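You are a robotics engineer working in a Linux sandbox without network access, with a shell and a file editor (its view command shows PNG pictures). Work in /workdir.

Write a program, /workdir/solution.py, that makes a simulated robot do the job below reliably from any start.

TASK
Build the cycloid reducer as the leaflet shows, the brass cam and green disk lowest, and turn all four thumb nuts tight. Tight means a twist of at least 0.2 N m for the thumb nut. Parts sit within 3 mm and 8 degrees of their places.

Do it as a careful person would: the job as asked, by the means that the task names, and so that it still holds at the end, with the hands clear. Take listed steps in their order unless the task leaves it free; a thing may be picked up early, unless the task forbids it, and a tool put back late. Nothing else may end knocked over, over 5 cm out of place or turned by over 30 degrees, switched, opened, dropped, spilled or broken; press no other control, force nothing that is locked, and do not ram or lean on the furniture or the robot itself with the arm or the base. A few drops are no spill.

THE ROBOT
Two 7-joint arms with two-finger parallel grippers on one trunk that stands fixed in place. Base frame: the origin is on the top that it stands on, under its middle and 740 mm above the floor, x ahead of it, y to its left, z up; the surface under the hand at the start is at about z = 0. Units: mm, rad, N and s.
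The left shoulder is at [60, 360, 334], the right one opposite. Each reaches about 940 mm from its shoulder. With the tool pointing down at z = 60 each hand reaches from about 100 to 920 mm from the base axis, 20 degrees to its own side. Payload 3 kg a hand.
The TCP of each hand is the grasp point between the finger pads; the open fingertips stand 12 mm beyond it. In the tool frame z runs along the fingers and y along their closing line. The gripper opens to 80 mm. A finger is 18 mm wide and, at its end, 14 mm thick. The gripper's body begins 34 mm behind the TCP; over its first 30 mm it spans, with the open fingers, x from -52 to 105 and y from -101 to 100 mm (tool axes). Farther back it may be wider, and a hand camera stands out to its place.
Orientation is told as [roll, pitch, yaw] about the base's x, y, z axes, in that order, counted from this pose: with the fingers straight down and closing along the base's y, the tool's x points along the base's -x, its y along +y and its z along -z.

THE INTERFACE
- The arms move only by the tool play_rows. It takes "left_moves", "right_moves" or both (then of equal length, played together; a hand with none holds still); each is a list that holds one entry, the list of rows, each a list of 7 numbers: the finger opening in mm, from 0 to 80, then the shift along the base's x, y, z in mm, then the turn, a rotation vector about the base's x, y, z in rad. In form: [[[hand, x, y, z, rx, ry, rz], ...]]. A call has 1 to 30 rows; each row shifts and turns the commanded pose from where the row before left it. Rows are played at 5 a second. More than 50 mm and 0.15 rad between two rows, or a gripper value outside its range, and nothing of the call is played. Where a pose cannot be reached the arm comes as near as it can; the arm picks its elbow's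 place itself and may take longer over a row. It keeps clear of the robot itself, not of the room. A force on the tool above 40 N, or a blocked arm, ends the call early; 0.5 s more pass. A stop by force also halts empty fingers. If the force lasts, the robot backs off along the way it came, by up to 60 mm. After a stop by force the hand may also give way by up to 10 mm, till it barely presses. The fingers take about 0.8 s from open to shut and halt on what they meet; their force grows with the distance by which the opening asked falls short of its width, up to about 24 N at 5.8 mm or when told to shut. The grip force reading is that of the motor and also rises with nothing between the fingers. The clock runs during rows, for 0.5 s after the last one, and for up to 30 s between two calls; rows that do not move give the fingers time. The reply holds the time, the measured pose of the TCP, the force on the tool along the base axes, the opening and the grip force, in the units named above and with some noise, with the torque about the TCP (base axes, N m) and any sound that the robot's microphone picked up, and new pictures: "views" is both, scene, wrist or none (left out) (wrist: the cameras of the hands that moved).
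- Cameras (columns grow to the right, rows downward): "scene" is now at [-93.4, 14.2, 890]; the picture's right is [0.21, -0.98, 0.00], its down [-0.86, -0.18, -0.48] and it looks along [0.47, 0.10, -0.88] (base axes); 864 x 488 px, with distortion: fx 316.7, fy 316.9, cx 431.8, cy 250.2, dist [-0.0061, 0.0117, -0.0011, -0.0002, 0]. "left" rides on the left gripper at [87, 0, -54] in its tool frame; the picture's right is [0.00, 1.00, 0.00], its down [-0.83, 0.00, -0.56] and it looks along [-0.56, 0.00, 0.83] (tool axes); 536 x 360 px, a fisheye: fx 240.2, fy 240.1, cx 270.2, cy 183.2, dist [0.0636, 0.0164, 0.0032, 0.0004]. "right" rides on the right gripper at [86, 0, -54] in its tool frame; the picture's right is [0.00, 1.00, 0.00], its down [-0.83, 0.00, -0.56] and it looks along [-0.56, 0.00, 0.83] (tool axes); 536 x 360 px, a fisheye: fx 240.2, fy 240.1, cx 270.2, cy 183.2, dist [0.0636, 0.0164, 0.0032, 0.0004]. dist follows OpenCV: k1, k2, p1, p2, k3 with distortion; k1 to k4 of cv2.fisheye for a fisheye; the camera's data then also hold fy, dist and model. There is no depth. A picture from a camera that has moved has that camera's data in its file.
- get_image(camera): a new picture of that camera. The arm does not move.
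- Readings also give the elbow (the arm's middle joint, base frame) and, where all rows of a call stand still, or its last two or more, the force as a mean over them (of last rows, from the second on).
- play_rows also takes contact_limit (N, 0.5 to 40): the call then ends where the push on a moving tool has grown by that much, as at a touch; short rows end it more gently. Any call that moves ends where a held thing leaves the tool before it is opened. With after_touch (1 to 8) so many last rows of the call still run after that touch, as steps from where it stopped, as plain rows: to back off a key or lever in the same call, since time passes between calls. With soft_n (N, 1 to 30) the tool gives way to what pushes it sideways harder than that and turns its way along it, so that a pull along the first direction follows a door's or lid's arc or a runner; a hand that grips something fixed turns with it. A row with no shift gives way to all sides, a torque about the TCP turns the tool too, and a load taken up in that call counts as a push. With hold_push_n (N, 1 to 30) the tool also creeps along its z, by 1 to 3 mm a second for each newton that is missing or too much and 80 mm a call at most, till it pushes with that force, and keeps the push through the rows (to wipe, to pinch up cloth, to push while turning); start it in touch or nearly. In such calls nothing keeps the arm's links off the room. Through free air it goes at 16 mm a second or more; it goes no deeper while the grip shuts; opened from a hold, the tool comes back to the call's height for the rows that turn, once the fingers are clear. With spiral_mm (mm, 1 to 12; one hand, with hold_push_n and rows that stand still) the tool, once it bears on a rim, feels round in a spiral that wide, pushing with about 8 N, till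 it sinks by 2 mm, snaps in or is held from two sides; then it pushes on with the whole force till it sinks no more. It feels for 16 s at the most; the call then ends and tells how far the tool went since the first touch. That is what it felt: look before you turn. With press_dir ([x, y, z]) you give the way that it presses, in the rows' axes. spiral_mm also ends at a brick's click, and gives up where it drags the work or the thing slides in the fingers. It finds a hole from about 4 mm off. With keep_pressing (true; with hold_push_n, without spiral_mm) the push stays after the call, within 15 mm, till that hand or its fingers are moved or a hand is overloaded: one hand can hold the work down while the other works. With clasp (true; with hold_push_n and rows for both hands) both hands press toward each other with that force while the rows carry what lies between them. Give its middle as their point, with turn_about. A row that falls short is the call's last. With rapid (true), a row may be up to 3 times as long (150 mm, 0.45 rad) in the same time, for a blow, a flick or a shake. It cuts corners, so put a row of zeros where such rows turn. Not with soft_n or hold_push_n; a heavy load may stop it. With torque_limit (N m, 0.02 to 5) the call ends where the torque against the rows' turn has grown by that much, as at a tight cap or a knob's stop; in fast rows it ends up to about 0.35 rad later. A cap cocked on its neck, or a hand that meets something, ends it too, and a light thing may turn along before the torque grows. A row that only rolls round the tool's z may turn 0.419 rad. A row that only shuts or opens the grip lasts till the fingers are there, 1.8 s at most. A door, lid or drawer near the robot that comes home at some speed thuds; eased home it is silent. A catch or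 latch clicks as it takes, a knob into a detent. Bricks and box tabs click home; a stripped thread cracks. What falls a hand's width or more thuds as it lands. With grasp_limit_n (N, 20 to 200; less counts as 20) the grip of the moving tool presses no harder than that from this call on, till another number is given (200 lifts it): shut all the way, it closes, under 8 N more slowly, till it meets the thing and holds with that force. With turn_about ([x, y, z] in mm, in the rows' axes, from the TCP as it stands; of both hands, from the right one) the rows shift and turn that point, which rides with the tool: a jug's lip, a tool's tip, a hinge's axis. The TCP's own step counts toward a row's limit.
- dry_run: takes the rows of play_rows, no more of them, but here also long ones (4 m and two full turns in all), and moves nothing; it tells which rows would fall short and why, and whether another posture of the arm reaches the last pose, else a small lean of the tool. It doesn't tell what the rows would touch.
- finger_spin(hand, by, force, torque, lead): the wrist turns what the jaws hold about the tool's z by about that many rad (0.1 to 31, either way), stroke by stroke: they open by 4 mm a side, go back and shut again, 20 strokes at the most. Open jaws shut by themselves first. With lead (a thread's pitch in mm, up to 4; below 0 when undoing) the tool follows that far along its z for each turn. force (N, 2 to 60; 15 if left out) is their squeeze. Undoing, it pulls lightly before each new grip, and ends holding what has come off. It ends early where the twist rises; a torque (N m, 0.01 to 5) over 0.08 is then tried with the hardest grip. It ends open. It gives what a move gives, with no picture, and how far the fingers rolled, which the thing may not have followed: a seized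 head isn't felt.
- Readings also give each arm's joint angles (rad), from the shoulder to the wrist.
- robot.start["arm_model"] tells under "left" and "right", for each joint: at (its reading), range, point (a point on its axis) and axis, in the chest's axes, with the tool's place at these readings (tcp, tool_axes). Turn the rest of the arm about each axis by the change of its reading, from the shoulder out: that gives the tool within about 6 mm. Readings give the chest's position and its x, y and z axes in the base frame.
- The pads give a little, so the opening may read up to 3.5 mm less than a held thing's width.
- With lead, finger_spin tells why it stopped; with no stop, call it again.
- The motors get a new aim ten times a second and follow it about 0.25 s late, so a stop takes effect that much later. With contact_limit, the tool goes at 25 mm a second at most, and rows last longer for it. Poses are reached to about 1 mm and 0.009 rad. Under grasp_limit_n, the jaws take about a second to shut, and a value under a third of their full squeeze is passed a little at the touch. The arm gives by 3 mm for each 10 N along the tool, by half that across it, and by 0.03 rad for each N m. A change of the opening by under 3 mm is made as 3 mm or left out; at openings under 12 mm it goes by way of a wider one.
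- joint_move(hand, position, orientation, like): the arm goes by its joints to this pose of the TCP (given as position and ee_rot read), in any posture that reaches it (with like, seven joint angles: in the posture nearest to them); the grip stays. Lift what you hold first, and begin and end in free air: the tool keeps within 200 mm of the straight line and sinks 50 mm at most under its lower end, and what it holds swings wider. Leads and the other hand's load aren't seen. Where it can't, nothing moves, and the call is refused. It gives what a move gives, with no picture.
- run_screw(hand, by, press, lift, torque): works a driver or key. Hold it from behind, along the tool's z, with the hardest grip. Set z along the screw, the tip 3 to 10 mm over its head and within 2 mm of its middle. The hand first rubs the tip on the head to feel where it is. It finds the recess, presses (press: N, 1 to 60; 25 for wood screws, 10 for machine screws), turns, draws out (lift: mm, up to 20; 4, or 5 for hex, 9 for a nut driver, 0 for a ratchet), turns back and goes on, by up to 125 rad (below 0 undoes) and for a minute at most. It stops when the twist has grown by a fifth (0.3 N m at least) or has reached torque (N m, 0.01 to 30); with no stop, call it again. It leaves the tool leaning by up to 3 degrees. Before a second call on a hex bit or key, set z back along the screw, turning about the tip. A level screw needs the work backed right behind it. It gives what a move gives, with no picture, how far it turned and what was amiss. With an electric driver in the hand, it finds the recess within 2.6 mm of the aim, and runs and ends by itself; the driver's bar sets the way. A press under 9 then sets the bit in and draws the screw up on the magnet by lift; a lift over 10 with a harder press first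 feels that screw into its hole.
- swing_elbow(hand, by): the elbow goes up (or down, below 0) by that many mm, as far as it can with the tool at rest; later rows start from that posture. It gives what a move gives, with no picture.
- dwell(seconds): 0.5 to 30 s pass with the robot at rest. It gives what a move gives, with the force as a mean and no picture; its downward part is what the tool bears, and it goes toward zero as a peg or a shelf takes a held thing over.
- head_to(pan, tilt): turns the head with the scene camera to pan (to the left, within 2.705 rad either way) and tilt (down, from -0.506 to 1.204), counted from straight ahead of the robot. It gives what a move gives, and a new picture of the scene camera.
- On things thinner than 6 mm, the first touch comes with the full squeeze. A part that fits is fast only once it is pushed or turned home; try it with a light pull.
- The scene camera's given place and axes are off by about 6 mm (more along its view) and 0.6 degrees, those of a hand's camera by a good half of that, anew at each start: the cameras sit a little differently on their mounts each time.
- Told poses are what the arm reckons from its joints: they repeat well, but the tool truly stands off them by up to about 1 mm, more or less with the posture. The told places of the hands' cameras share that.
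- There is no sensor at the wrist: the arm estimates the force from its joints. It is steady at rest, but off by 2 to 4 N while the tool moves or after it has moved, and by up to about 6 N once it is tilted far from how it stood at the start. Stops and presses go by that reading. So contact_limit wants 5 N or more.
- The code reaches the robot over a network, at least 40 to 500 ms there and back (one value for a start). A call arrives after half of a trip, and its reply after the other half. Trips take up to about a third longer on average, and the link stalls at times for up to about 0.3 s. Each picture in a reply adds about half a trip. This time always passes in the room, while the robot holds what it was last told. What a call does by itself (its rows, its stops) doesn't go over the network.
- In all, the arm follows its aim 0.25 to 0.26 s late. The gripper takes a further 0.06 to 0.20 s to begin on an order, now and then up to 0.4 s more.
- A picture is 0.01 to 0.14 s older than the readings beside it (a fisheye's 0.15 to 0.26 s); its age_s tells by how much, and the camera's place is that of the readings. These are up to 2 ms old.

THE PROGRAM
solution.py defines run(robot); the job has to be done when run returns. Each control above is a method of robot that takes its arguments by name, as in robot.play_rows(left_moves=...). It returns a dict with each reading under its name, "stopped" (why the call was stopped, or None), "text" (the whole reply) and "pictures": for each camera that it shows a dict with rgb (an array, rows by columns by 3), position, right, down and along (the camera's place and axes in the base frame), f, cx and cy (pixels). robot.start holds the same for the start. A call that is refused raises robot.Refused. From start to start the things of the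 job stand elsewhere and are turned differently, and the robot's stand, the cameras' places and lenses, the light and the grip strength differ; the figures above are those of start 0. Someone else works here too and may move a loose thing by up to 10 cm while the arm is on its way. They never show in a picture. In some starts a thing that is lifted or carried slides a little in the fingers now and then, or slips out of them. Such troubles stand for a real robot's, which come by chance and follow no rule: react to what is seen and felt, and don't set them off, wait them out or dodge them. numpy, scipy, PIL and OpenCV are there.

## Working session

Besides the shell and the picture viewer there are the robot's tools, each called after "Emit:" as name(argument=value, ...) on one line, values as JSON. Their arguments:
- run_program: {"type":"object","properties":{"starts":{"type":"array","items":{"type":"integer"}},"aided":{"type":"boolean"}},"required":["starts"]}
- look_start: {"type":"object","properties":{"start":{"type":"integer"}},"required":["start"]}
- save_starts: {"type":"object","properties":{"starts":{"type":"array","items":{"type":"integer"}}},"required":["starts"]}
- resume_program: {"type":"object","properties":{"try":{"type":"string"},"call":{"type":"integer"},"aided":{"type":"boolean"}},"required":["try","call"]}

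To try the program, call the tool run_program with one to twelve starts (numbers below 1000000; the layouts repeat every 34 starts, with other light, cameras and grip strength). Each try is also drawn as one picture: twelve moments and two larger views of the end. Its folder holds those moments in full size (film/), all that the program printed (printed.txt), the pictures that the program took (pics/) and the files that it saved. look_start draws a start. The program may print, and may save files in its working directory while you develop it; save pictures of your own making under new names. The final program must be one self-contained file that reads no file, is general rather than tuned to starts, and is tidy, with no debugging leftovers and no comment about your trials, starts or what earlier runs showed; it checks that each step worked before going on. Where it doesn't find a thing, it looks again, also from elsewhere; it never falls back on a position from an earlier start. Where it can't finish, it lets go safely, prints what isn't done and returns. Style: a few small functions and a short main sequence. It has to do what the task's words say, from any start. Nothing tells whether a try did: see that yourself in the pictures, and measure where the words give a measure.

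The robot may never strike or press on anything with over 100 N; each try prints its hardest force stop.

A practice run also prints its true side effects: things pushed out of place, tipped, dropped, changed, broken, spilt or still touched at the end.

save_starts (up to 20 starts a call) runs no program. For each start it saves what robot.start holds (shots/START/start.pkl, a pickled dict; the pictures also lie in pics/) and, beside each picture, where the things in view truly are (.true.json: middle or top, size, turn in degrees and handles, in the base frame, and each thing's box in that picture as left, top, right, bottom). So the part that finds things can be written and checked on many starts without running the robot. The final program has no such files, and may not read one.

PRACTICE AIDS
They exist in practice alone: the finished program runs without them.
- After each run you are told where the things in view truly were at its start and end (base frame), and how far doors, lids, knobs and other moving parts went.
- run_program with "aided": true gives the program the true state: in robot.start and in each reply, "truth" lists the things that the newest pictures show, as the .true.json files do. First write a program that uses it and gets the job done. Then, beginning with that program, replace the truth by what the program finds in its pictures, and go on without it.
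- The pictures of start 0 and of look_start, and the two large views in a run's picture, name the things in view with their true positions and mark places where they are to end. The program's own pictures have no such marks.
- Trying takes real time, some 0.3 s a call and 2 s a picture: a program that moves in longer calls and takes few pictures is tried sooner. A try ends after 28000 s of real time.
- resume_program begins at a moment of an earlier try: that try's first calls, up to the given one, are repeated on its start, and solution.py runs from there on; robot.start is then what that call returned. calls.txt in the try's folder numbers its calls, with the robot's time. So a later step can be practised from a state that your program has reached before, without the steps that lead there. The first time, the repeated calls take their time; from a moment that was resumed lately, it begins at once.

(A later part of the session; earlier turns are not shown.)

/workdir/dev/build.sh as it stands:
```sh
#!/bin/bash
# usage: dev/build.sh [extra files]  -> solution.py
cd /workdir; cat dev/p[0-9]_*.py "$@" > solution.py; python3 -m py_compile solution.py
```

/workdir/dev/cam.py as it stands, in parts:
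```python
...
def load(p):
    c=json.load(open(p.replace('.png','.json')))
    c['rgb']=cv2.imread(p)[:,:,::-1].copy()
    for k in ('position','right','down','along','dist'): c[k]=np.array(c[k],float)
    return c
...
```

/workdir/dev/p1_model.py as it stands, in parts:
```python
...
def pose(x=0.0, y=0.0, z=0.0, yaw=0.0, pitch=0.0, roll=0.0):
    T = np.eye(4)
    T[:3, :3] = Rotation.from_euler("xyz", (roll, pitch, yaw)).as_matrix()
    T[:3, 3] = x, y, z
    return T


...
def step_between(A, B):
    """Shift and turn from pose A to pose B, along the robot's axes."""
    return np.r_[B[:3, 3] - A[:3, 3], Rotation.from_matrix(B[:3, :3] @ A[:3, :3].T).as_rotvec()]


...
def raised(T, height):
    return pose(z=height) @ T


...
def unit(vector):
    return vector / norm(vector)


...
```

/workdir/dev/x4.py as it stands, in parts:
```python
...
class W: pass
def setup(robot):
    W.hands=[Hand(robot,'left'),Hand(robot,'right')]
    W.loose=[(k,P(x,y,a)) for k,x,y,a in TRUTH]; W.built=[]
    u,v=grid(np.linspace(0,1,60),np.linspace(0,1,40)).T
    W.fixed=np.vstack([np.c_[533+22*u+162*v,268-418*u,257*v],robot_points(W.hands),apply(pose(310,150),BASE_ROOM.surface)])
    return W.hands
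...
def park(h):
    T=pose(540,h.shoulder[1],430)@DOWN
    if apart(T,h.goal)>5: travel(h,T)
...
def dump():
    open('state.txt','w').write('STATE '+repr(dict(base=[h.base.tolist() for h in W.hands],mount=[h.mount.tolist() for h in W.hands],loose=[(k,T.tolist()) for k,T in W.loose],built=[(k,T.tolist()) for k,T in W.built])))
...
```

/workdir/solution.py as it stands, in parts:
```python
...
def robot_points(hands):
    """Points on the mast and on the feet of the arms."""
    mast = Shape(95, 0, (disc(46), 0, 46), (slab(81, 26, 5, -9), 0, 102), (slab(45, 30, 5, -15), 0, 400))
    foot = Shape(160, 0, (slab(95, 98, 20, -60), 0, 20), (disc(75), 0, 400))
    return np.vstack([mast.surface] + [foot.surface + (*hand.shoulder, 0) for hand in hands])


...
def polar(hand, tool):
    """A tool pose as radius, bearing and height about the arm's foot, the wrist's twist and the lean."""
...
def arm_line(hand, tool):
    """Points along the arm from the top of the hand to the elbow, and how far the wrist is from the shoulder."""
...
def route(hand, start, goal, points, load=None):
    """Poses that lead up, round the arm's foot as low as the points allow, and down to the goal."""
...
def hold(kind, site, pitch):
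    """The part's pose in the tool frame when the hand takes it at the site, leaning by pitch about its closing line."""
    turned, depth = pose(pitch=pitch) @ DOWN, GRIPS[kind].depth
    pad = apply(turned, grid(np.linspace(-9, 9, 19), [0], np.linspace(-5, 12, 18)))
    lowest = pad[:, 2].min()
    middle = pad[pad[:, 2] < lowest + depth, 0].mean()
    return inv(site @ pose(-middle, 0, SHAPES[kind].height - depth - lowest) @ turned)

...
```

View /workdir/pics/a.png

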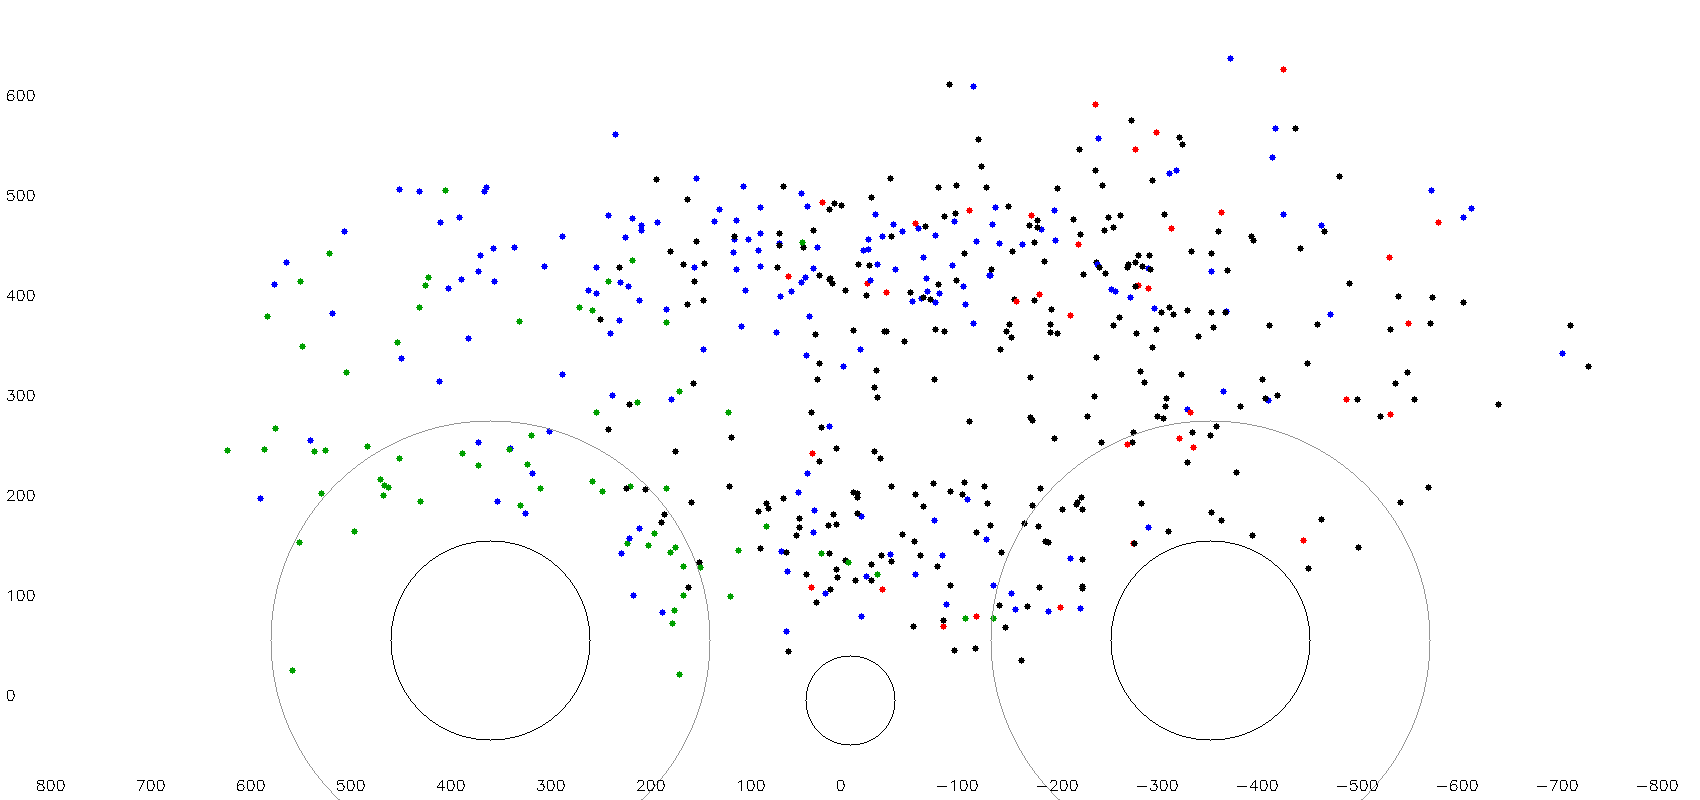

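```bash
cd /workdir; python3 - <<'E'
import json,glob,numpy as np,pickle
for n in range(34):
    seen={}
    for f in glob.glob(f'shots/{n}/pics/*.true.json'):
        for t in json.load(open(f))['things']: seen[(t['name'],tuple(t['centre']))]=t
    s=pickle.load(open(f'shots/{n}/start.pkl','rb')); sh=[s['arm_model'][k]['point'][0][:2] for k in ('left','right')]
    out=[]
    for t in seen.values():
        x,y,z=t['centre']; r=[np.hypot(x-a,y-b) for a,b in sh]
        if min(r)<160 or np.hypot(x,y)<110: out.append(f"{t['name'].split()[-1]}({x:.0f},{y:.0f},{z:.0f}) r{min(r):.0f}/{max(r):.0f}")
    print(n,sh if sh!=[[60,360],[60,-360]] else '',s['chest position'],s['head pan, tilt'],np.round(s['left_position']),np.round(s['right_position']),out)
E
```

```text
0  [0.1, -0.1, 333.9] [0.211, 1.068] [491. 371. 351.] [575. -48. 356.] []
1  [-0.1, 0.1, 334.0] [0.504, 1.204] [504. 444. 295.] [599.  -3. 332.] ['roller(49,62,11) r298/422']
2  [0.1, -0.1, 334.1] [-0.344, 1.183] [485.  12. 398.] [ 432. -468.  395.] ['roller(169,-318,11) r117/687', 'cam(84,-11,5) r350/372']
3  [0.0, 0.1, 334.0] [0.37, 1.133] [471. 479. 327.] [612. -24. 389.] ['disk(195,330,4) r138/703']
4  [-0.0, -0.1, 334.0] [0.239, 1.127] [561. 250. 358.] [ 542. -239.  368.] ['cam(69,64,5) r296/424']
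5  [0.1, 0.0, 333.9] [0.166, 1.147] [480. 350. 313.] [ 654. -151.  323.] ['cam(199,353,5) r139/726']
6  [-0.1, -0.1, 334.1] [-0.012, 1.107] [498. 194. 297.] [ 449. -269.  366.] []
7  [-0.2, -0.1, 334.1] [-0.297, 1.089] [520. -90. 295.] [ 388. -536.  328.] ['roller(132,-458,11) r122/821']
8  [0.1, -0.0, 334.1] [-0.101, 1.152] [625. -63. 318.] [ 463. -510.  348.] ['roller(180,-371,11) r121/741', 'cam(107,25,5) r338/388']
9  [0.0, 0.1, 334.0] [0.101, 1.175] [618. 119. 367.] [ 522. -420.  377.] []
10  [-0.0, 0.1, 334.0] [0.08, 1.18] [516. 198. 341.] [ 481. -268.  379.] ['roller(188,-361,9) r128/732']
11  [0.1, 0.0, 333.9] [0.143, 1.141] [482.  55. 364.] [ 504. -382.  319.] ['disk(199,430,4) r156/802']
12  [0.0, 0.1, 333.9] [0.215, 1.166] [560. 208. 380.] [ 594. -254.  308.] []
13  [-0.2, 0.0, 333.9] [-0.618, 1.189] [478. -83. 357.] [ 349. -416.  322.] ['roller(165,-402,9) r113/769', 'roller(112,-232,11) r138/594']
14  [-0.2, 0.0, 334.1] [-0.318, 1.154] [ 542. -105.  363.] [ 439. -475.  292.] ['nut(160,-453,6) r137/819']
15  [0.1, -0.0, 334.0] [-0.188, 1.129] [590.  -6. 350.] [ 338. -496.  314.] ['cam(187,325,5) r132/697', 'nut(157,-283,6) r124/650']
16  [-0.0, 0.1, 334.0] [0.065, 1.047] [485.  -6. 316.] [ 446. -402.  339.] ['cam(147,229,5) r157/595']
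17  [0.1, -0.2, 334.0] [0.148, 1.108] [517. 374. 359.] [ 521. -129.  331.] ['roller(74,-63,11) r297/423', 'roller(98,34,11) r328/396']
18  [0.0, -0.0, 334.0] [-0.358, 1.141] [612. -30. 344.] [ 340. -508.  295.] ['roller(141,-232,11) r151/598', 'bearing(173,-298,6) r129/668']
19  [-0.1, 0.0, 333.9] [0.229, 1.122] [504. 120. 386.] [ 523. -306.  310.] ['nut(93,-210,6) r154/571']
20  [0.1, 0.1, 334.1] [-0.339, 1.124] [482. -53. 381.] [ 307. -476.  319.] ['bearing(92,-230,6) r134/591']
21  [-0.1, 0.0, 334.0] [0.164, 1.105] [515. 386. 364.] [480. -66. 379.] []
22  [0.0, -0.1, 334.1] [0.236, 1.134] [496. 146. 343.] [ 536. -256.  373.] []
23  [-0.1, -0.2, 334.0] [-0.04, 1.108] [486. 174. 390.] [ 474. -298.  298.] []
24  [-0.0, -0.1, 333.9] [0.291, 1.155] [529. 259. 387.] [ 584. -137.  382.] ['roller(157,-284,11) r123/651']
25  [0.0, 0.0, 333.8] [0.049, 1.115] [591.  39. 305.] [ 438. -426.  309.] []
26  [0.2, 0.1, 334.0] [-0.236, 1.114] [532. -64. 347.] [ 416. -531.  380.] ['cam(105,217,5) r150/579']
27  [0.0, 0.0, 334.1] [0.066, 1.127] [558.  48. 324.] [ 396. -395.  388.] []
28  [-0.0, 0.1, 333.9] [0.337, 1.152] [607. 330. 309.] [ 560. -185.  392.] []
29  [-0.1, 0.1, 334.2] [0.408, 1.101] [481. 470. 306.] [558. -46. 347.] []
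30  [-0.1, -0.0, 333.8] [-0.04, 1.141] [515.  72. 357.] [ 477. -369.  328.] []
31  [-0.1, -0.1, 334.0] [-0.129, 1.152] [479. -74. 401.] [ 459. -522.  301.] ['roller(197,-291,11) r153/665']
32  [0.1, 0.3, 334.0] [0.168, 1.115] [510.  97. 351.] [ 487. -333.  381.] []
33  [-0.1, 0.0, 334.1] [-0.281, 1.117] [482.  57. 371.] [ 355. -394.  350.] ['roller(114,-232,11) r139/594']
```

```bash
cd /workdir; cat > dev/x6m.py <<'E'
def run(robot):
    import re,json
    L,R=setup(robot); W.loose=[]; park(L); park(R); out=[]
    pts=robot_points([])
    for r in (113,125,140):
      for b in (-55,-20,15,50,80):
        x,y=60+r*cos(np.radians(b)),-360+r*sin(np.radians(b))
        for h in (L,R):
          good=[]
          for pitch in (-.55,-.3,.3,.6,.9):
            held=hold('roller',pose(),pitch)
            for yaw in range(-180,180,20):
                G=pose(x,y,0,np.radians(yaw))@inv(held); p=polar(h,G); st_=arm_line(h,G)[1]
                away=-G[:2,2]@unit(np.array([x-60,y+360]))
                if abs(p[3])>2.8 or not 200<st_<725 or away<-0.05: continue
                way=route(h,h.goal,raised(G,110),pts); poses=[h.goal]+way[::-1][::3][::-1]+[raised(G,60),raised(G,25),G]
                rows=[[h.aim,*step_between(A,B).tolist()] for A,B in zip(poses,poses[1:])]
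                t=robot.dry_run(**{f"{h.side}_moves":[rows]})['text']
                out.append((r,b,h.side,pitch,yaw,round(st_),len(rows),t))
                if 'fall short' not in t: good.append((pitch,yaw,round(st_)))
          print(r,b,h.side,good)
    json.dump(out,open('dry.json','w')); print('end')
E
dev/build.sh dev/x4.py dev/x6m.py
```

```text
(no output)
```

Emit:
run_program(starts=[0], aided=true)

```text
start 0: the program ran to its end; ended at 47 s after 556 calls; force stops 0; side effects: none; picture: runs/028_start0/film.png
truly, at the start (base frame, mm): ring roller middle [474.0, -75.0, 11.0], turned -143.0 degrees; ring roller middle [381.0, 250.0, 11.0], turned 65.0 degrees; ring roller middle [483.0, -258.0, 11.0], turned 158.0 degrees; ring roller middle [174.0, -188.0, 11.0], turned 86.0 degrees; ring roller middle [186.0, 186.0, 11.0], turned -83.0 degrees; ring roller middle [138.0, 151.0, 11.0], turned 52.0 degrees; ring roller middle [202.0, 67.0, 11.0], turned -37.0 degrees; ring roller middle [514.0, 67.0, 11.0], turned 7.0 degrees; brass cam middle [202.0, 590.0, 5.0], turned 43.0 degrees; lobed disk middle [354.0, 548.0, 4.0], turned -170.0 degrees; steel cam middle [478.0, 193.0, 5.0], turned 58.0 degrees; lobed disk middle [247.0, 388.0, 4.0], turned -9.0 degrees; output flange middle [418.0, 49.0, 25.0], turned 168.0 degrees; ball bearing middle [91.0, -165.0, 6.0], turned -36.0 degrees; spider cover middle [419.0, 356.0, 4.0], turned -168.0 degrees; thumb nut middle [262.0, -329.0, 6.0], turned -37.0 degrees
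truly, at the end (base frame, mm): ring roller middle [474.0, -75.0, 11.0], turned -143.0 degrees; ring roller middle [381.0, 250.0, 11.0], turned 65.0 degrees; ring roller middle [483.0, -258.0, 11.0], turned 158.0 degrees; ring roller middle [174.0, -188.0, 11.0], turned 86.0 degrees; ring roller middle [186.0, 186.0, 11.0], turned -83.0 degrees; ring roller middle [138.0, 151.0, 11.0], turned 52.0 degrees; ring roller middle [202.0, 67.0, 11.0], turned -37.0 degrees; ring roller middle [514.0, 67.0, 11.0], turned 7.0 degrees; brass cam middle [202.0, 590.0, 5.0], turned 43.0 degrees; lobed disk middle [354.0, 548.0, 4.0], turned -170.0 degrees; steel cam middle [478.0, 193.0, 5.0], turned 58.0 degrees; lobed disk middle [247.0, 388.0, 4.0], turned -9.0 degrees; output flange middle [418.0, 49.0, 25.0], turned 168.0 degrees; ball bearing middle [91.0, -165.0, 6.0], turned -36.0 degrees; spider cover middle [419.0, 356.0, 4.0], turned -168.0 degrees; thumb nut middle [262.0, -329.0, 6.0], turned -37.0 degrees
113 -55 left []
113 -55 right [(0.9, -60, 250)]
113 -20 left []
113 -20 right []
113 15 left []
113 15 right []
113 50 left []
113 50 right []
113 80 left []
113 80 right []
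125 -55 left []
125 -55 right [(0.9, -80, 255), (0.9, -60, 261), (0.9, -40, 259)]
125 -20 left [(-0.55, -180, 720)]
125 -20 right [(0.9, -40, 257), (0.9, -20, 261), (0.9, 0, 257)]
125 15 left [(-0.55, -180, 650), (-0.55, -160, 615), (0.9, 0, 681), (0.9, 20, 627)]
125 15 right [(0.9, 0, 259), (0.9, 20, 261)]
125 50 left [(-0.55, -140, 514), (-0.55, -120, 493)]
125 50 right [(0.9, 40, 260), (0.9, 60, 260)]
125 80 left [(-0.55, -100, 451)]
125 80 right [(0.9, 80, 261), (0.9, 100, 257)]
140 -55 left []
140 -55 right [(0.9, -100, 255), (0.9, -80, 268), (0.9, -60, 274), (0.9, -40, 272), (0.9, -20, 263)]
140 -20 left [(-0.55, -160, 693), (-0.3, -180, 712), (0.6, 20, 693), (0.9, 20, 703)]
140 -20 right [(0.9, -60, 259), (0.9, -40, 271), (0.9, -20, 275), (0.9, 0, 271)]
140 15 left [(-0.55, -180, 651), (-0.55, -160, 616), (-0.55, -140, 584), (-0.55, 160, 685), (-0.3, -160, 613), (0.9, 0, 684), (0.9, 20, 629)]
140 15 right [(0.9, -20, 263), (0.9, 0, 272), (0.9, 20, 274), (0.9, 40, 268)]
140 50 left [(-0.55, -160, 536), (-0.55, -140, 506), (-0.55, -120, 484), (-0.55, -100, 473), (0.9, 20, 550)]
140 50 right [(0.9, 20, 266), (0.9, 40, 274), (0.9, 60, 274), (0.9, 80, 266)]
140 80 left [(-0.55, -120, 446), (-0.55, -100, 438), (-0.55, -80, 437), (-0.55, -60, 443), (-0.3, -100, 459)]
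140 80 right [(0.9, 60, 271), (0.9, 80, 275), (0.9, 100, 271)]
end
```

```bash
cd /workdir; ls; ls dev; wc -l dev/*.py; cat dev/build.sh
```

```text
__pycache__
dev
pics
runs
shots
solution.py
start0
ba.py
build.sh
cal0.py
cam.py
edge.py
meas1.py
mkres.py
mv.py
off.py
p1_model.py
p2_vision.py
p3_hand.py
p4_plan.py
pads.py
res.py
sheet.py
t_cal.py
t_cam.py
t_fl.py
t_fl2.py
t_nut.py
t_pads.py
t_rol.py
t_shaft.py
x1.py
x2.py
x2m.py
x3m.py
x4.py
x4m.py
x5.py
x5m.py
x6m.py
   67 dev/ba.py
    2 dev/cal0.py
   50 dev/cam.py
   31 dev/edge.py
   34 dev/meas1.py
    6 dev/mkres.py
   20 dev/mv.py
   38 dev/off.py
  255 dev/p1_model.py
  144 dev/p2_vision.py
  108 dev/p3_hand.py
  109 dev/p4_plan.py
   18 dev/pads.py
    2 dev/res.py
    9 dev/sheet.py
    7 dev/t_cal.py
   14 dev/t_cam.py
   11 dev/t_fl.py
   15 dev/t_fl2.py
   12 dev/t_nut.py
   16 dev/t_pads.py
   16 dev/t_rol.py
   10 dev/t_shaft.py
   56 dev/x1.py
   52 dev/x2.py
   35 dev/x2m.py
   23 dev/x3m.py
   96 dev/x4.py
    7 dev/x4m.py
   40 dev/x5.py
   14 dev/x5m.py
   22 dev/x6m.py
 1339 total
#!/bin/bash
# usage: dev/build.sh [extra files]  -> solution.py
cd /workdir; cat dev/p[0-9]_*.py "$@" > solution.py; python3 -m py_compile solution.py
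```

```bash
cd /workdir/dev; cat p1_model.py p2_vision.py
```

```text
"""Builds the cycloid reducer of the leaflet with two arms. Lengths are in mm, poses are 4 x 4 matrices."""
from collections import namedtuple
from functools import cached_property, lru_cache

import cv2
import numpy as np
from numpy import cos, pi, sin
from numpy.linalg import inv, norm
from scipy.optimize import least_squares
from scipy.spatial.distance import cdist
from scipy.spatial.transform import Rotation


class Failed(Exception):
    """A step did not work out."""


# ---------------------------------------------------------------- poses

def pose(x=0.0, y=0.0, z=0.0, yaw=0.0, pitch=0.0, roll=0.0):
    T = np.eye(4)
    T[:3, :3] = Rotation.from_euler("xyz", (roll, pitch, yaw)).as_matrix()
    T[:3, 3] = x, y, z
    return T


def motion(step):
    """The pose that shifts by step[:3] and turns by the rotation vector step[3:]."""
    T = np.eye(4)
    T[:3, :3] = Rotation.from_rotvec(step[3:]).as_matrix()
    T[:3, 3] = step[:3]
    return T


def step_of(T):
    return np.r_[T[:3, 3], Rotation.from_matrix(T[:3, :3]).as_rotvec()]


def step_between(A, B):
    """Shift and turn from pose A to pose B, along the robot's axes."""
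    return np.r_[B[:3, 3] - A[:3, 3], Rotation.from_matrix(B[:3, :3] @ A[:3, :3].T).as_rotvec()]


def apply(T, points):
    return points @ T[:3, :3].T + T[:3, 3]


def raised(T, height):
    return pose(z=height) @ T


def yaw_of(T):
    return np.arctan2(T[1, 0], T[0, 0])


def apart(A, B):
    """Distance of two poses as seen from above."""
    return norm(A[:2, 3] - B[:2, 3])


def unit(vector):
    return vector / norm(vector)


def wrap(angle, period=2 * pi):
    return (angle + period / 2) % period - period / 2


def grid(*axes):
    return np.stack(np.meshgrid(*axes, indexing="ij"), -1).reshape(-1, len(axes))


DOWN = np.diag([-1.0, 1.0, -1.0, 1.0])  # the tool's axes with the fingers straight down


# ---------------------------------------------------------------- shapes
# A plane figure is a function of (x, y): the distance to its outline, below zero inside.

def disc(radius, x0=0.0):
    return lambda x, y: np.hypot(x - x0, y) - radius


def slab(half_x, half_y, corner=0.0, x0=0.0):
    def figure(x, y):
        a, b = abs(x - x0) - half_x + corner, abs(y) - half_y + corner
        return np.hypot(np.maximum(a, 0), np.maximum(b, 0)) + np.minimum(np.maximum(a, b), 0) - corner
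    return figure


def around(count, figure, phase=0.0):
    """The figure repeated count times round the origin."""
    def repeated(x, y):
        radius, angle = np.hypot(x, y), wrap(np.arctan2(y, x) - phase, 2 * pi / count)
        return figure(radius * cos(angle), radius * sin(angle))
    return repeated


def lobes(mean, *heights, count, phase=0.0):
    def figure(x, y):
        angle = count * (np.arctan2(y, x) - phase)
        return np.hypot(x, y) - mean - sum(h * cos((k + 1) * angle) for k, h in enumerate(heights))
    return figure


def union(*figures):
    return lambda x, y: np.minimum.reduce([f(x, y) for f in figures])


def cut(figure, *holes):
    return lambda x, y: np.maximum(figure(x, y), -union(*holes)(x, y))


def keyed(radius, flat, x0=0.0, side=1):
    """A circle with a flat on its +x (side 1) or -x (side -1) side."""
    return lambda x, y: np.maximum(np.hypot(x - x0, y) - radius, side * (x - x0) - flat)


@lru_cache(None)
def outline(figure, radius):
    """Points about 1 mm apart on the figure's outline, their normals and the index of each one's successor."""
    line = np.arange(-radius - 1, radius + 1, 0.25)
    inside = (figure(line[None], line[:, None]) < 0).astype(np.uint8)
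    loops = [line[c[::4, 0]] for c in cv2.findContours(inside, cv2.RETR_LIST, cv2.CHAIN_APPROX_NONE)[0]]
    starts = np.cumsum([0] + [len(loop) for loop in loops])
    successor = np.concatenate([np.roll(np.arange(a, b), -1) for a, b in zip(starts, starts[1:])])
    xy = np.vstack(loops)
    for _ in range(3):
        value = figure(*xy.T)
        slope = np.stack([figure(*(xy + d).T) - figure(*(xy - d).T) for d in np.eye(2) * 0.01], 1) / 0.02
        xy = xy - slope * (value / np.maximum((slope ** 2).sum(1), 0.25))[:, None]
    return xy, slope / np.maximum(norm(slope, axis=1, keepdims=True), 1e-6), successor


Layer = namedtuple("Layer", "figure bottom top upper_chamfer lower_chamfer", defaults=(0, 0))


class Shape:
    """A stack of layers that looks the same after a turn by `period` (0: after any turn)."""

    def __init__(self, radius, period, *layers):
        self.radius, self.period, self.layers = radius, period, [Layer(*layer) for layer in layers]
        self.height = max(layer.top for layer in self.layers)

    def hides(self, points, eye):
        """Which of the points cannot be seen from the eye through this shape."""
        rays = (eye - points) / norm(eye - points, axis=1, keepdims=True)
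        rise = np.where(abs(rays[:, 2]) < 1e-6, 1e-6, rays[:, 2])
        hidden = np.zeros(len(points), bool)
        for figure, z0, z1, upper, lower in self.layers:
            a, b = (np.clip((z - points[:, 2]) / rise, 0, 100) for z in (z0 + 0.1, z1 - 0.1))
            along = a[:, None] + (b - a)[:, None] * np.linspace(0, 1, 12)
            x, y, z = (points[:, k, None] + along * rays[:, k, None] for k in range(3))
            inset = np.maximum(np.maximum(upper - z1 + z, lower - z + z0), 0)
            hidden |= (a != b) & ((figure(x, y) + inset).min(1) < -0.15)
        return hidden

    def edges(self, eye):
        """Points and tangents of the edges that face the eye."""
        points, tangents = [], []
        for figure, z0, z1, upper, lower in self.layers:
            xy, normal, successor = outline(figure, self.radius)
            wall, over, under = ((eye[:2] - xy) * normal).sum(1), eye[2] - z1, z0 - eye[2]
            tall = wall * (z1 - z0) > 1.2e-2 * (((eye[:2] - xy) ** 2).sum(1) + over ** 2)
            rings = [(upper, z1, (wall < 0) | tall | (upper > 0) if over > 0 else wall + over * (upper > 0) > 0),
                     (lower, z0, (under > 0) | (wall + under * (lower > 0) > 0))]
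            rings += [(0, z1 - upper, (wall + over > 0) & ((wall < 0) | tall))] * (upper > 0)
            rings += [(0, z0 + lower, wall > 0)] * (lower > 0)
            for inset, z, seen in rings:
                points.append(np.c_[xy - inset * normal, 0 * wall + z][seen])
                tangents.append(np.c_[-normal[:, 1], normal[:, 0], 0 * wall][seen])
            for corner in xy[(wall > 0) != (wall[successor] > 0)]:
                points.append(grid(corner[:1], corner[1:], np.arange(z0 + 2, z1 - 1.5)))
                tangents.append(np.tile([0.0, 0.0, 1.0], (len(points[-1]), 1)))
        return np.vstack(points), np.vstack(tangents)

    @cached_property
    def surface(self):
        """Points a few mm apart on the walls and top faces."""
        points = []
        for figure, z0, z1, _, _ in self.layers:
            rim = outline(figure, self.radius)[0][::2 + self.radius // 50]
            face = grid(*[np.arange(-self.radius, self.radius, 7.0)] * 2)
            face = face[figure(*face.T) < 0]
            points += [np.c_[rim, np.full(len(rim), z)] for z in np.linspace(z1, z0, 2 + int(z1 - z0) // 12)]
            points.append(np.c_[face, np.full(len(face), z1)])
        return np.vstack(points)

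    def equivalents(self, T, count=32):
        """The poses in which the shape looks as it does at T."""
        count = round(2 * pi / self.period) if self.period else count
        return [T @ pose(yaw=2 * pi * k / count) for k in range(count)]


class Lying(Shape):
    """A round shape on its side, along x."""

    def __init__(self, shape):
        self.shape, self.turn = shape, pose(-shape.height / 2, 0, shape.radius, pitch=pi / 2)
        self.radius, self.period, self.height = shape.height * 2 // 3, pi, 2 * shape.radius
        self.surface = apply(self.turn, shape.surface)

    def hides(self, points, eye):
        return self.shape.hides(apply(inv(self.turn), points), apply(inv(self.turn), eye))

    def edges(self, eye):
        points, tangents = self.shape.edges(apply(inv(self.turn), eye))
        return apply(self.turn, points), tangents @ self.turn[:3, :3].T


PLATE_TOP, RING_RADIUS, POST_RADIUS, THROW, LAYER = 78.0, 56.0, 80.6, 3.0, 9.0
LOBE = 2 * pi / 7


def cam_shape(flat_side):
    """A cam; its x axis points from the bore to its middle."""
    return Shape(15, 2 * pi, (cut(disc(14.7), keyed(5.25, 3.5, -THROW, flat_side)), 0, LAYER))


def disk_shape(lobe_phase):
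    """A lobed disk; its x axis points at one of the seven holes."""
    rim = lobes(46.3, 2.9, -0.2, count=7, phase=lobe_phase)
    return Shape(50, LOBE, (cut(rim, disc(15.2), around(7, disc(9.3, 29))), 0, LAYER))


SHAPES = {
    "base": Shape(100, pi / 2,
                  (slab(69.3, 69.3, 12), 70, PLATE_TOP),
                  (around(8, disc(3.9, RING_RADIUS)), PLATE_TOP, 100.5, 1.5),
                  (around(4, disc(6.4, POST_RADIUS), pi / 4), PLATE_TOP, 102.3),
                  (around(4, disc(2.85, POST_RADIUS), pi / 4), 102.3, 123.5)),
    "shaft": Shape(6, 2 * pi, (keyed(4.95, 3.1), 0, 16.5, 1.1)),
    "roller": Shape(9, 0, (cut(disc(9), disc(4.25)), 0, 22, 1.05, 1.05)),
    "brass cam": cam_shape(-1),
    "green disk": disk_shape(LOBE / 2),
    "steel cam": cam_shape(1),
    "yellow disk": disk_shape(0),
    "flange": Shape(37, LOBE, (around(7, disc(5.95, 29)), 0, 16.5, 0, 1.5), (disc(36.9), 16.5, 22, 0.7),
                    (disc(19.9), 22, 49.5, 2)),
    "bearing": Shape(26, 0, (cut(disc(26), disc(20)), 0, 12)),
    "cover": Shape(90, pi / 2, (cut(union(disc(35), around(4, slab(64.5, 8.5, 8.5)),
                                          around(4, slab(89.1, 8.5, 8.5), pi / 4)),
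                                    disc(26.2), around(4, disc(3.5, POST_RADIUS), pi / 4)), 0, 8)),
    "nut": Shape(13, pi / 5, (cut(lobes(12.35, 0.45, count=10), disc(3.3)), 0, 12)),
}
SHAPES["lying roller"] = Lying(SHAPES["roller"])


def hand_boxes(width):
    """The hand as boxes (lower corner, upper corner) in the tool frame; the first four are the fingers."""
    w = width / 2
    return np.array([[(-9, w, -6), (9, w + 14, 12)], [(-9, -w - 14, -6), (9, -w, 12)],
                     [(-11, w + 5, -35), (11, w + 26, -6)], [(-11, -w - 26, -35), (11, -w - 5, -6)],
                     [(-21, -103, -110), (21, 103, -34)], [(-53, -17, -82), (-21, 17, -44)],
                     [(72, -16, -84), (112, 16, -47)], [(21, -8, -100), (72, 8, -68)],
                     [(-45, -45, -300), (45, 45, -80)]], float)


# ---------------------------------------------------------------- fitting shapes to pictures

def camera_pose(picture):
    T = np.eye(4)
    T[:3] = np.column_stack([picture[key] for key in ("right", "down", "along", "position")])
    return T


class View:
    """A picture and its camera; for a hand camera also the hand, its pose and its opening."""

    def __init__(self, picture, hand=None):
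        self.picture, self.hand, self.told = picture, hand, camera_pose(picture)
        self.rgb = np.asarray(picture["rgb"], np.float32)
        self.tones = np.sqrt(self.rgb + 8)
        if hand:
            self.tool, self.width = self.told @ inv(hand.told_mount), hand.width

    @property
    def pose(self):
        return self.tool @ self.hand.mount if self.hand else self.told

    def project(self, points):
        p, k = self.picture, self.picture["dist"]
        x, y, z = np.moveaxis(apply(inv(self.pose), points), -1, 0)
        off_axis = np.hypot(x, y) + 1e-9
        if p["model"] == "fisheye":
            angle = np.arctan2(off_axis, z)
            scale = angle * np.polyval([*k[::-1], 1], angle ** 2) / off_axis
        else:
            z = np.maximum(z, 1.0)
            scale = np.polyval([k[1], k[0], 1], (off_axis / z) ** 2) / z
        return np.stack([p["f"] * x * scale + p["cx"], p["fy"] * y * scale + p["cy"]], -1)

    def shows(self, points, things=()):
        """Which points lie in the picture, hidden neither by the hand nor by the things (shape, pose)."""
        uv, (rows, columns) = self.project(points), self.rgb.shape[:2]
        seen = ((uv > 4) & (uv < (columns - 5, rows - 5))).all(1)
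        if self.hand:
            seen &= norm(uv - (self.picture["cx"], self.picture["cy"]), axis=1) < 0.52 * columns
            eye = self.hand.mount[:3, 3]
            rays = apply(inv(self.tool), points) - eye + 1e-9
            for low, high in hand_boxes(self.width)[:5]:
                a, b = (low - 0.7 - eye) / rays, (high + 0.7 - eye) / rays
                enter = np.minimum(a, b).max(1)
                seen &= ~((enter < np.maximum(a, b).min(1)) & (enter > 0) & (enter < 1))
        for shape, T in things:
            seen[seen] = ~shape.hides(apply(inv(T), points[seen]), apply(inv(T), self.pose[:3, 3]))
        return seen

    def edges(self, shape, T, others=()):
        """The shape's visible edge points and tangents, in its own frame."""
        points, tangents = shape.edges(apply(inv(T), self.pose[:3, 3]))
        seen = self.shows(apply(T, points), [(shape, T), *others])
        return points[seen], tangents[seen]

    def normals(self, points, tangents, T):
        uv = self.project(apply(T, points))
        along = self.project(apply(T, points + 0.05 * tangents)) - uv
        return uv, along[:, ::-1] * (1, -1) / (norm(along, axis=1, keepdims=True) + 1e-9)


def sample(image, uv):
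    uv = np.asarray(uv, np.float32)
    return cv2.remap(image, uv[..., 0], uv[..., 1], cv2.INTER_LINEAR)


def nearest_edges(view, uv, normal, reach):
    """For each point the offset (pixels) along its normal to the likeliest edge, and that edge's contrast."""
    offsets = np.arange(-reach - 1.5, reach + 1.6, 0.5)
    lines = uv[:, None] + offsets[:, None] * normal[:, None]
    along = (normal[:, ::-1] * (1, -1))[:, None]
    profile = sum(sample(view.tones, lines + k * along) for k in (-1, 0, 1)) / 3
    contrast = norm(profile[:, 2:] - profile[:, :-2], axis=-1)
    before, here, after = contrast[:, :-2], contrast[:, 1:-1], contrast[:, 2:]
    merit = (here > before) * (here >= after) * np.sqrt(here) * np.exp(-0.5 * (offsets[2:-2] / reach) ** 2)
    best = np.arange(len(uv)), merit.argmax(1)
    a, b, c = before[best], here[best], after[best]
    return offsets[2:-2][best[1]] + 0.25 * (a - c) / np.minimum(a - 2 * b + c, -1e-6), b * (merit[best] > 0)


def edge_terms(view, points, tangents, T, reach):
    """Normal equations for the step of T that lays the edges on the picture's, and which edges match already."""
    if len(points) == 0:
        return np.zeros((6, 6)), np.zeros(6), np.zeros(0, bool)
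    uv, normal = view.normals(points, tangents, T)
    offset, contrast = nearest_edges(view, uv, normal, reach)
    slope = np.stack([((view.project(apply(T, points + d)) - uv) * normal).sum(1) for d in np.eye(3) * 0.01], 1) / 0.01
    jacobian = np.c_[slope, np.cross(points, slope)]
    weight = np.clip(contrast - 0.2, 0, 1) / (1 + (offset / (0.4 * reach)) ** 2) ** 2
    return jacobian.T @ (jacobian * weight[:, None]), jacobian.T @ (weight * offset), \
        (abs(offset) < 0.9) & (contrast > 0.3)


def fit(shape, guess, views, spread, others=(), reaches=(4, 3, 2, 1.5, 1.5)):
    """The pose near guess (within spread: three shifts, three turns) that fits the views, and the matching share."""
    T, stiffness = guess, 1 / np.square(spread)
    for reach in reaches:
        terms = [edge_terms(view, *view.edges(shape, T, others), T, reach) for view in views]
        pull = sum(t[1] for t in terms) - stiffness * step_of(inv(guess) @ T)
        T = T @ motion(np.linalg.solve(sum(t[0] for t in terms) + np.diag(stiffness), pull))
    matches = np.concatenate([t[2] for t in terms])
    return T, matches.sum() / max(len(matches), 25)


def edge_support(view, points, tangents, poses, blur):
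    """For each of the poses, how strongly the picture shows edges where these would lie (0 to 1)."""
    if len(points) == 0:
        return np.zeros(len(poses))
    dx, dy = (cv2.Sobel(view.tones, cv2.CV_32F, *d, scale=0.125) for d in ((1, 0), (0, 1)))
    tensor = cv2.GaussianBlur(np.dstack([(dx * dx).sum(2), (dx * dy).sum(2), (dy * dy).sum(2)]), (0, 0), blur)
    thin = 1 + len(points) // 400
    points, tangents, poses = points[::thin], tangents[::thin], np.asarray(poses)
    uv, ahead = (view.project(p @ poses[:, :3, :3].transpose(0, 2, 1) + poses[:, None, :3, 3])
                 for p in (points, points + 0.05 * tangents))
    tx, ty = np.moveaxis(ahead - uv, -1, 0)
    xx, xy, yy = np.moveaxis(sample(tensor, uv), -1, 0)
    across = (xx * ty * ty - 2 * xy * tx * ty + yy * tx * tx) / (tx * tx + ty * ty + 1e-12)
    return ((2 * across - xx - yy) / (xx + yy + 0.15)).mean(1)


def best_pose(shape, poses, views, others=(), blur=1.0):
    """Of poses that lie close together, the one whose edges the views support most."""
    middle = poses[len(poses) // 2]
    support = sum(edge_support(view, *view.edges(shape, middle, others), poses, blur) for view in views)
    return poses[int(np.argmax(support))]


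def nearby(T, shift, shift_step, turn=0.0, turn_step=1.0):
    """Poses round T: shifted along its x and y, turned about its z."""
    shifts, turns = (np.linspace(-a, a, 2 * int(round(a / b)) + 1) for a, b in ((shift, shift_step), (turn, turn_step)))
    return [T @ pose(x, y, 0, yaw) for x, y, yaw in grid(shifts, shifts, turns)]


def pad_edges(width):
    """Points and tangents of the finger pads' clear edges, in the tool frame."""
    corners = np.array([(8.9, 0.5, 10.3), (8.9, 9.2, 10.3), (8.9, 9.4, -4.7), (8.9, 8.2, -4.9), (-8.9, 8.4, -4.7),
                        (-8.9, 0.3, -4.6)]) + (0, width / 2, 0)
    shares = np.linspace(0.15, 0.85, 12)[:, None]
    sides = [(corners[k] * (1, s, 1), corners[k + 1] * (1, s, 1)) for k in (0, 1, 3, 4) for s in (1, -1)]
    return (np.vstack([a + shares * (b - a) for a, b in sides]),
            np.vstack([np.tile((b - a) / norm(b - a), (len(shares), 1)) for a, b in sides]))
```

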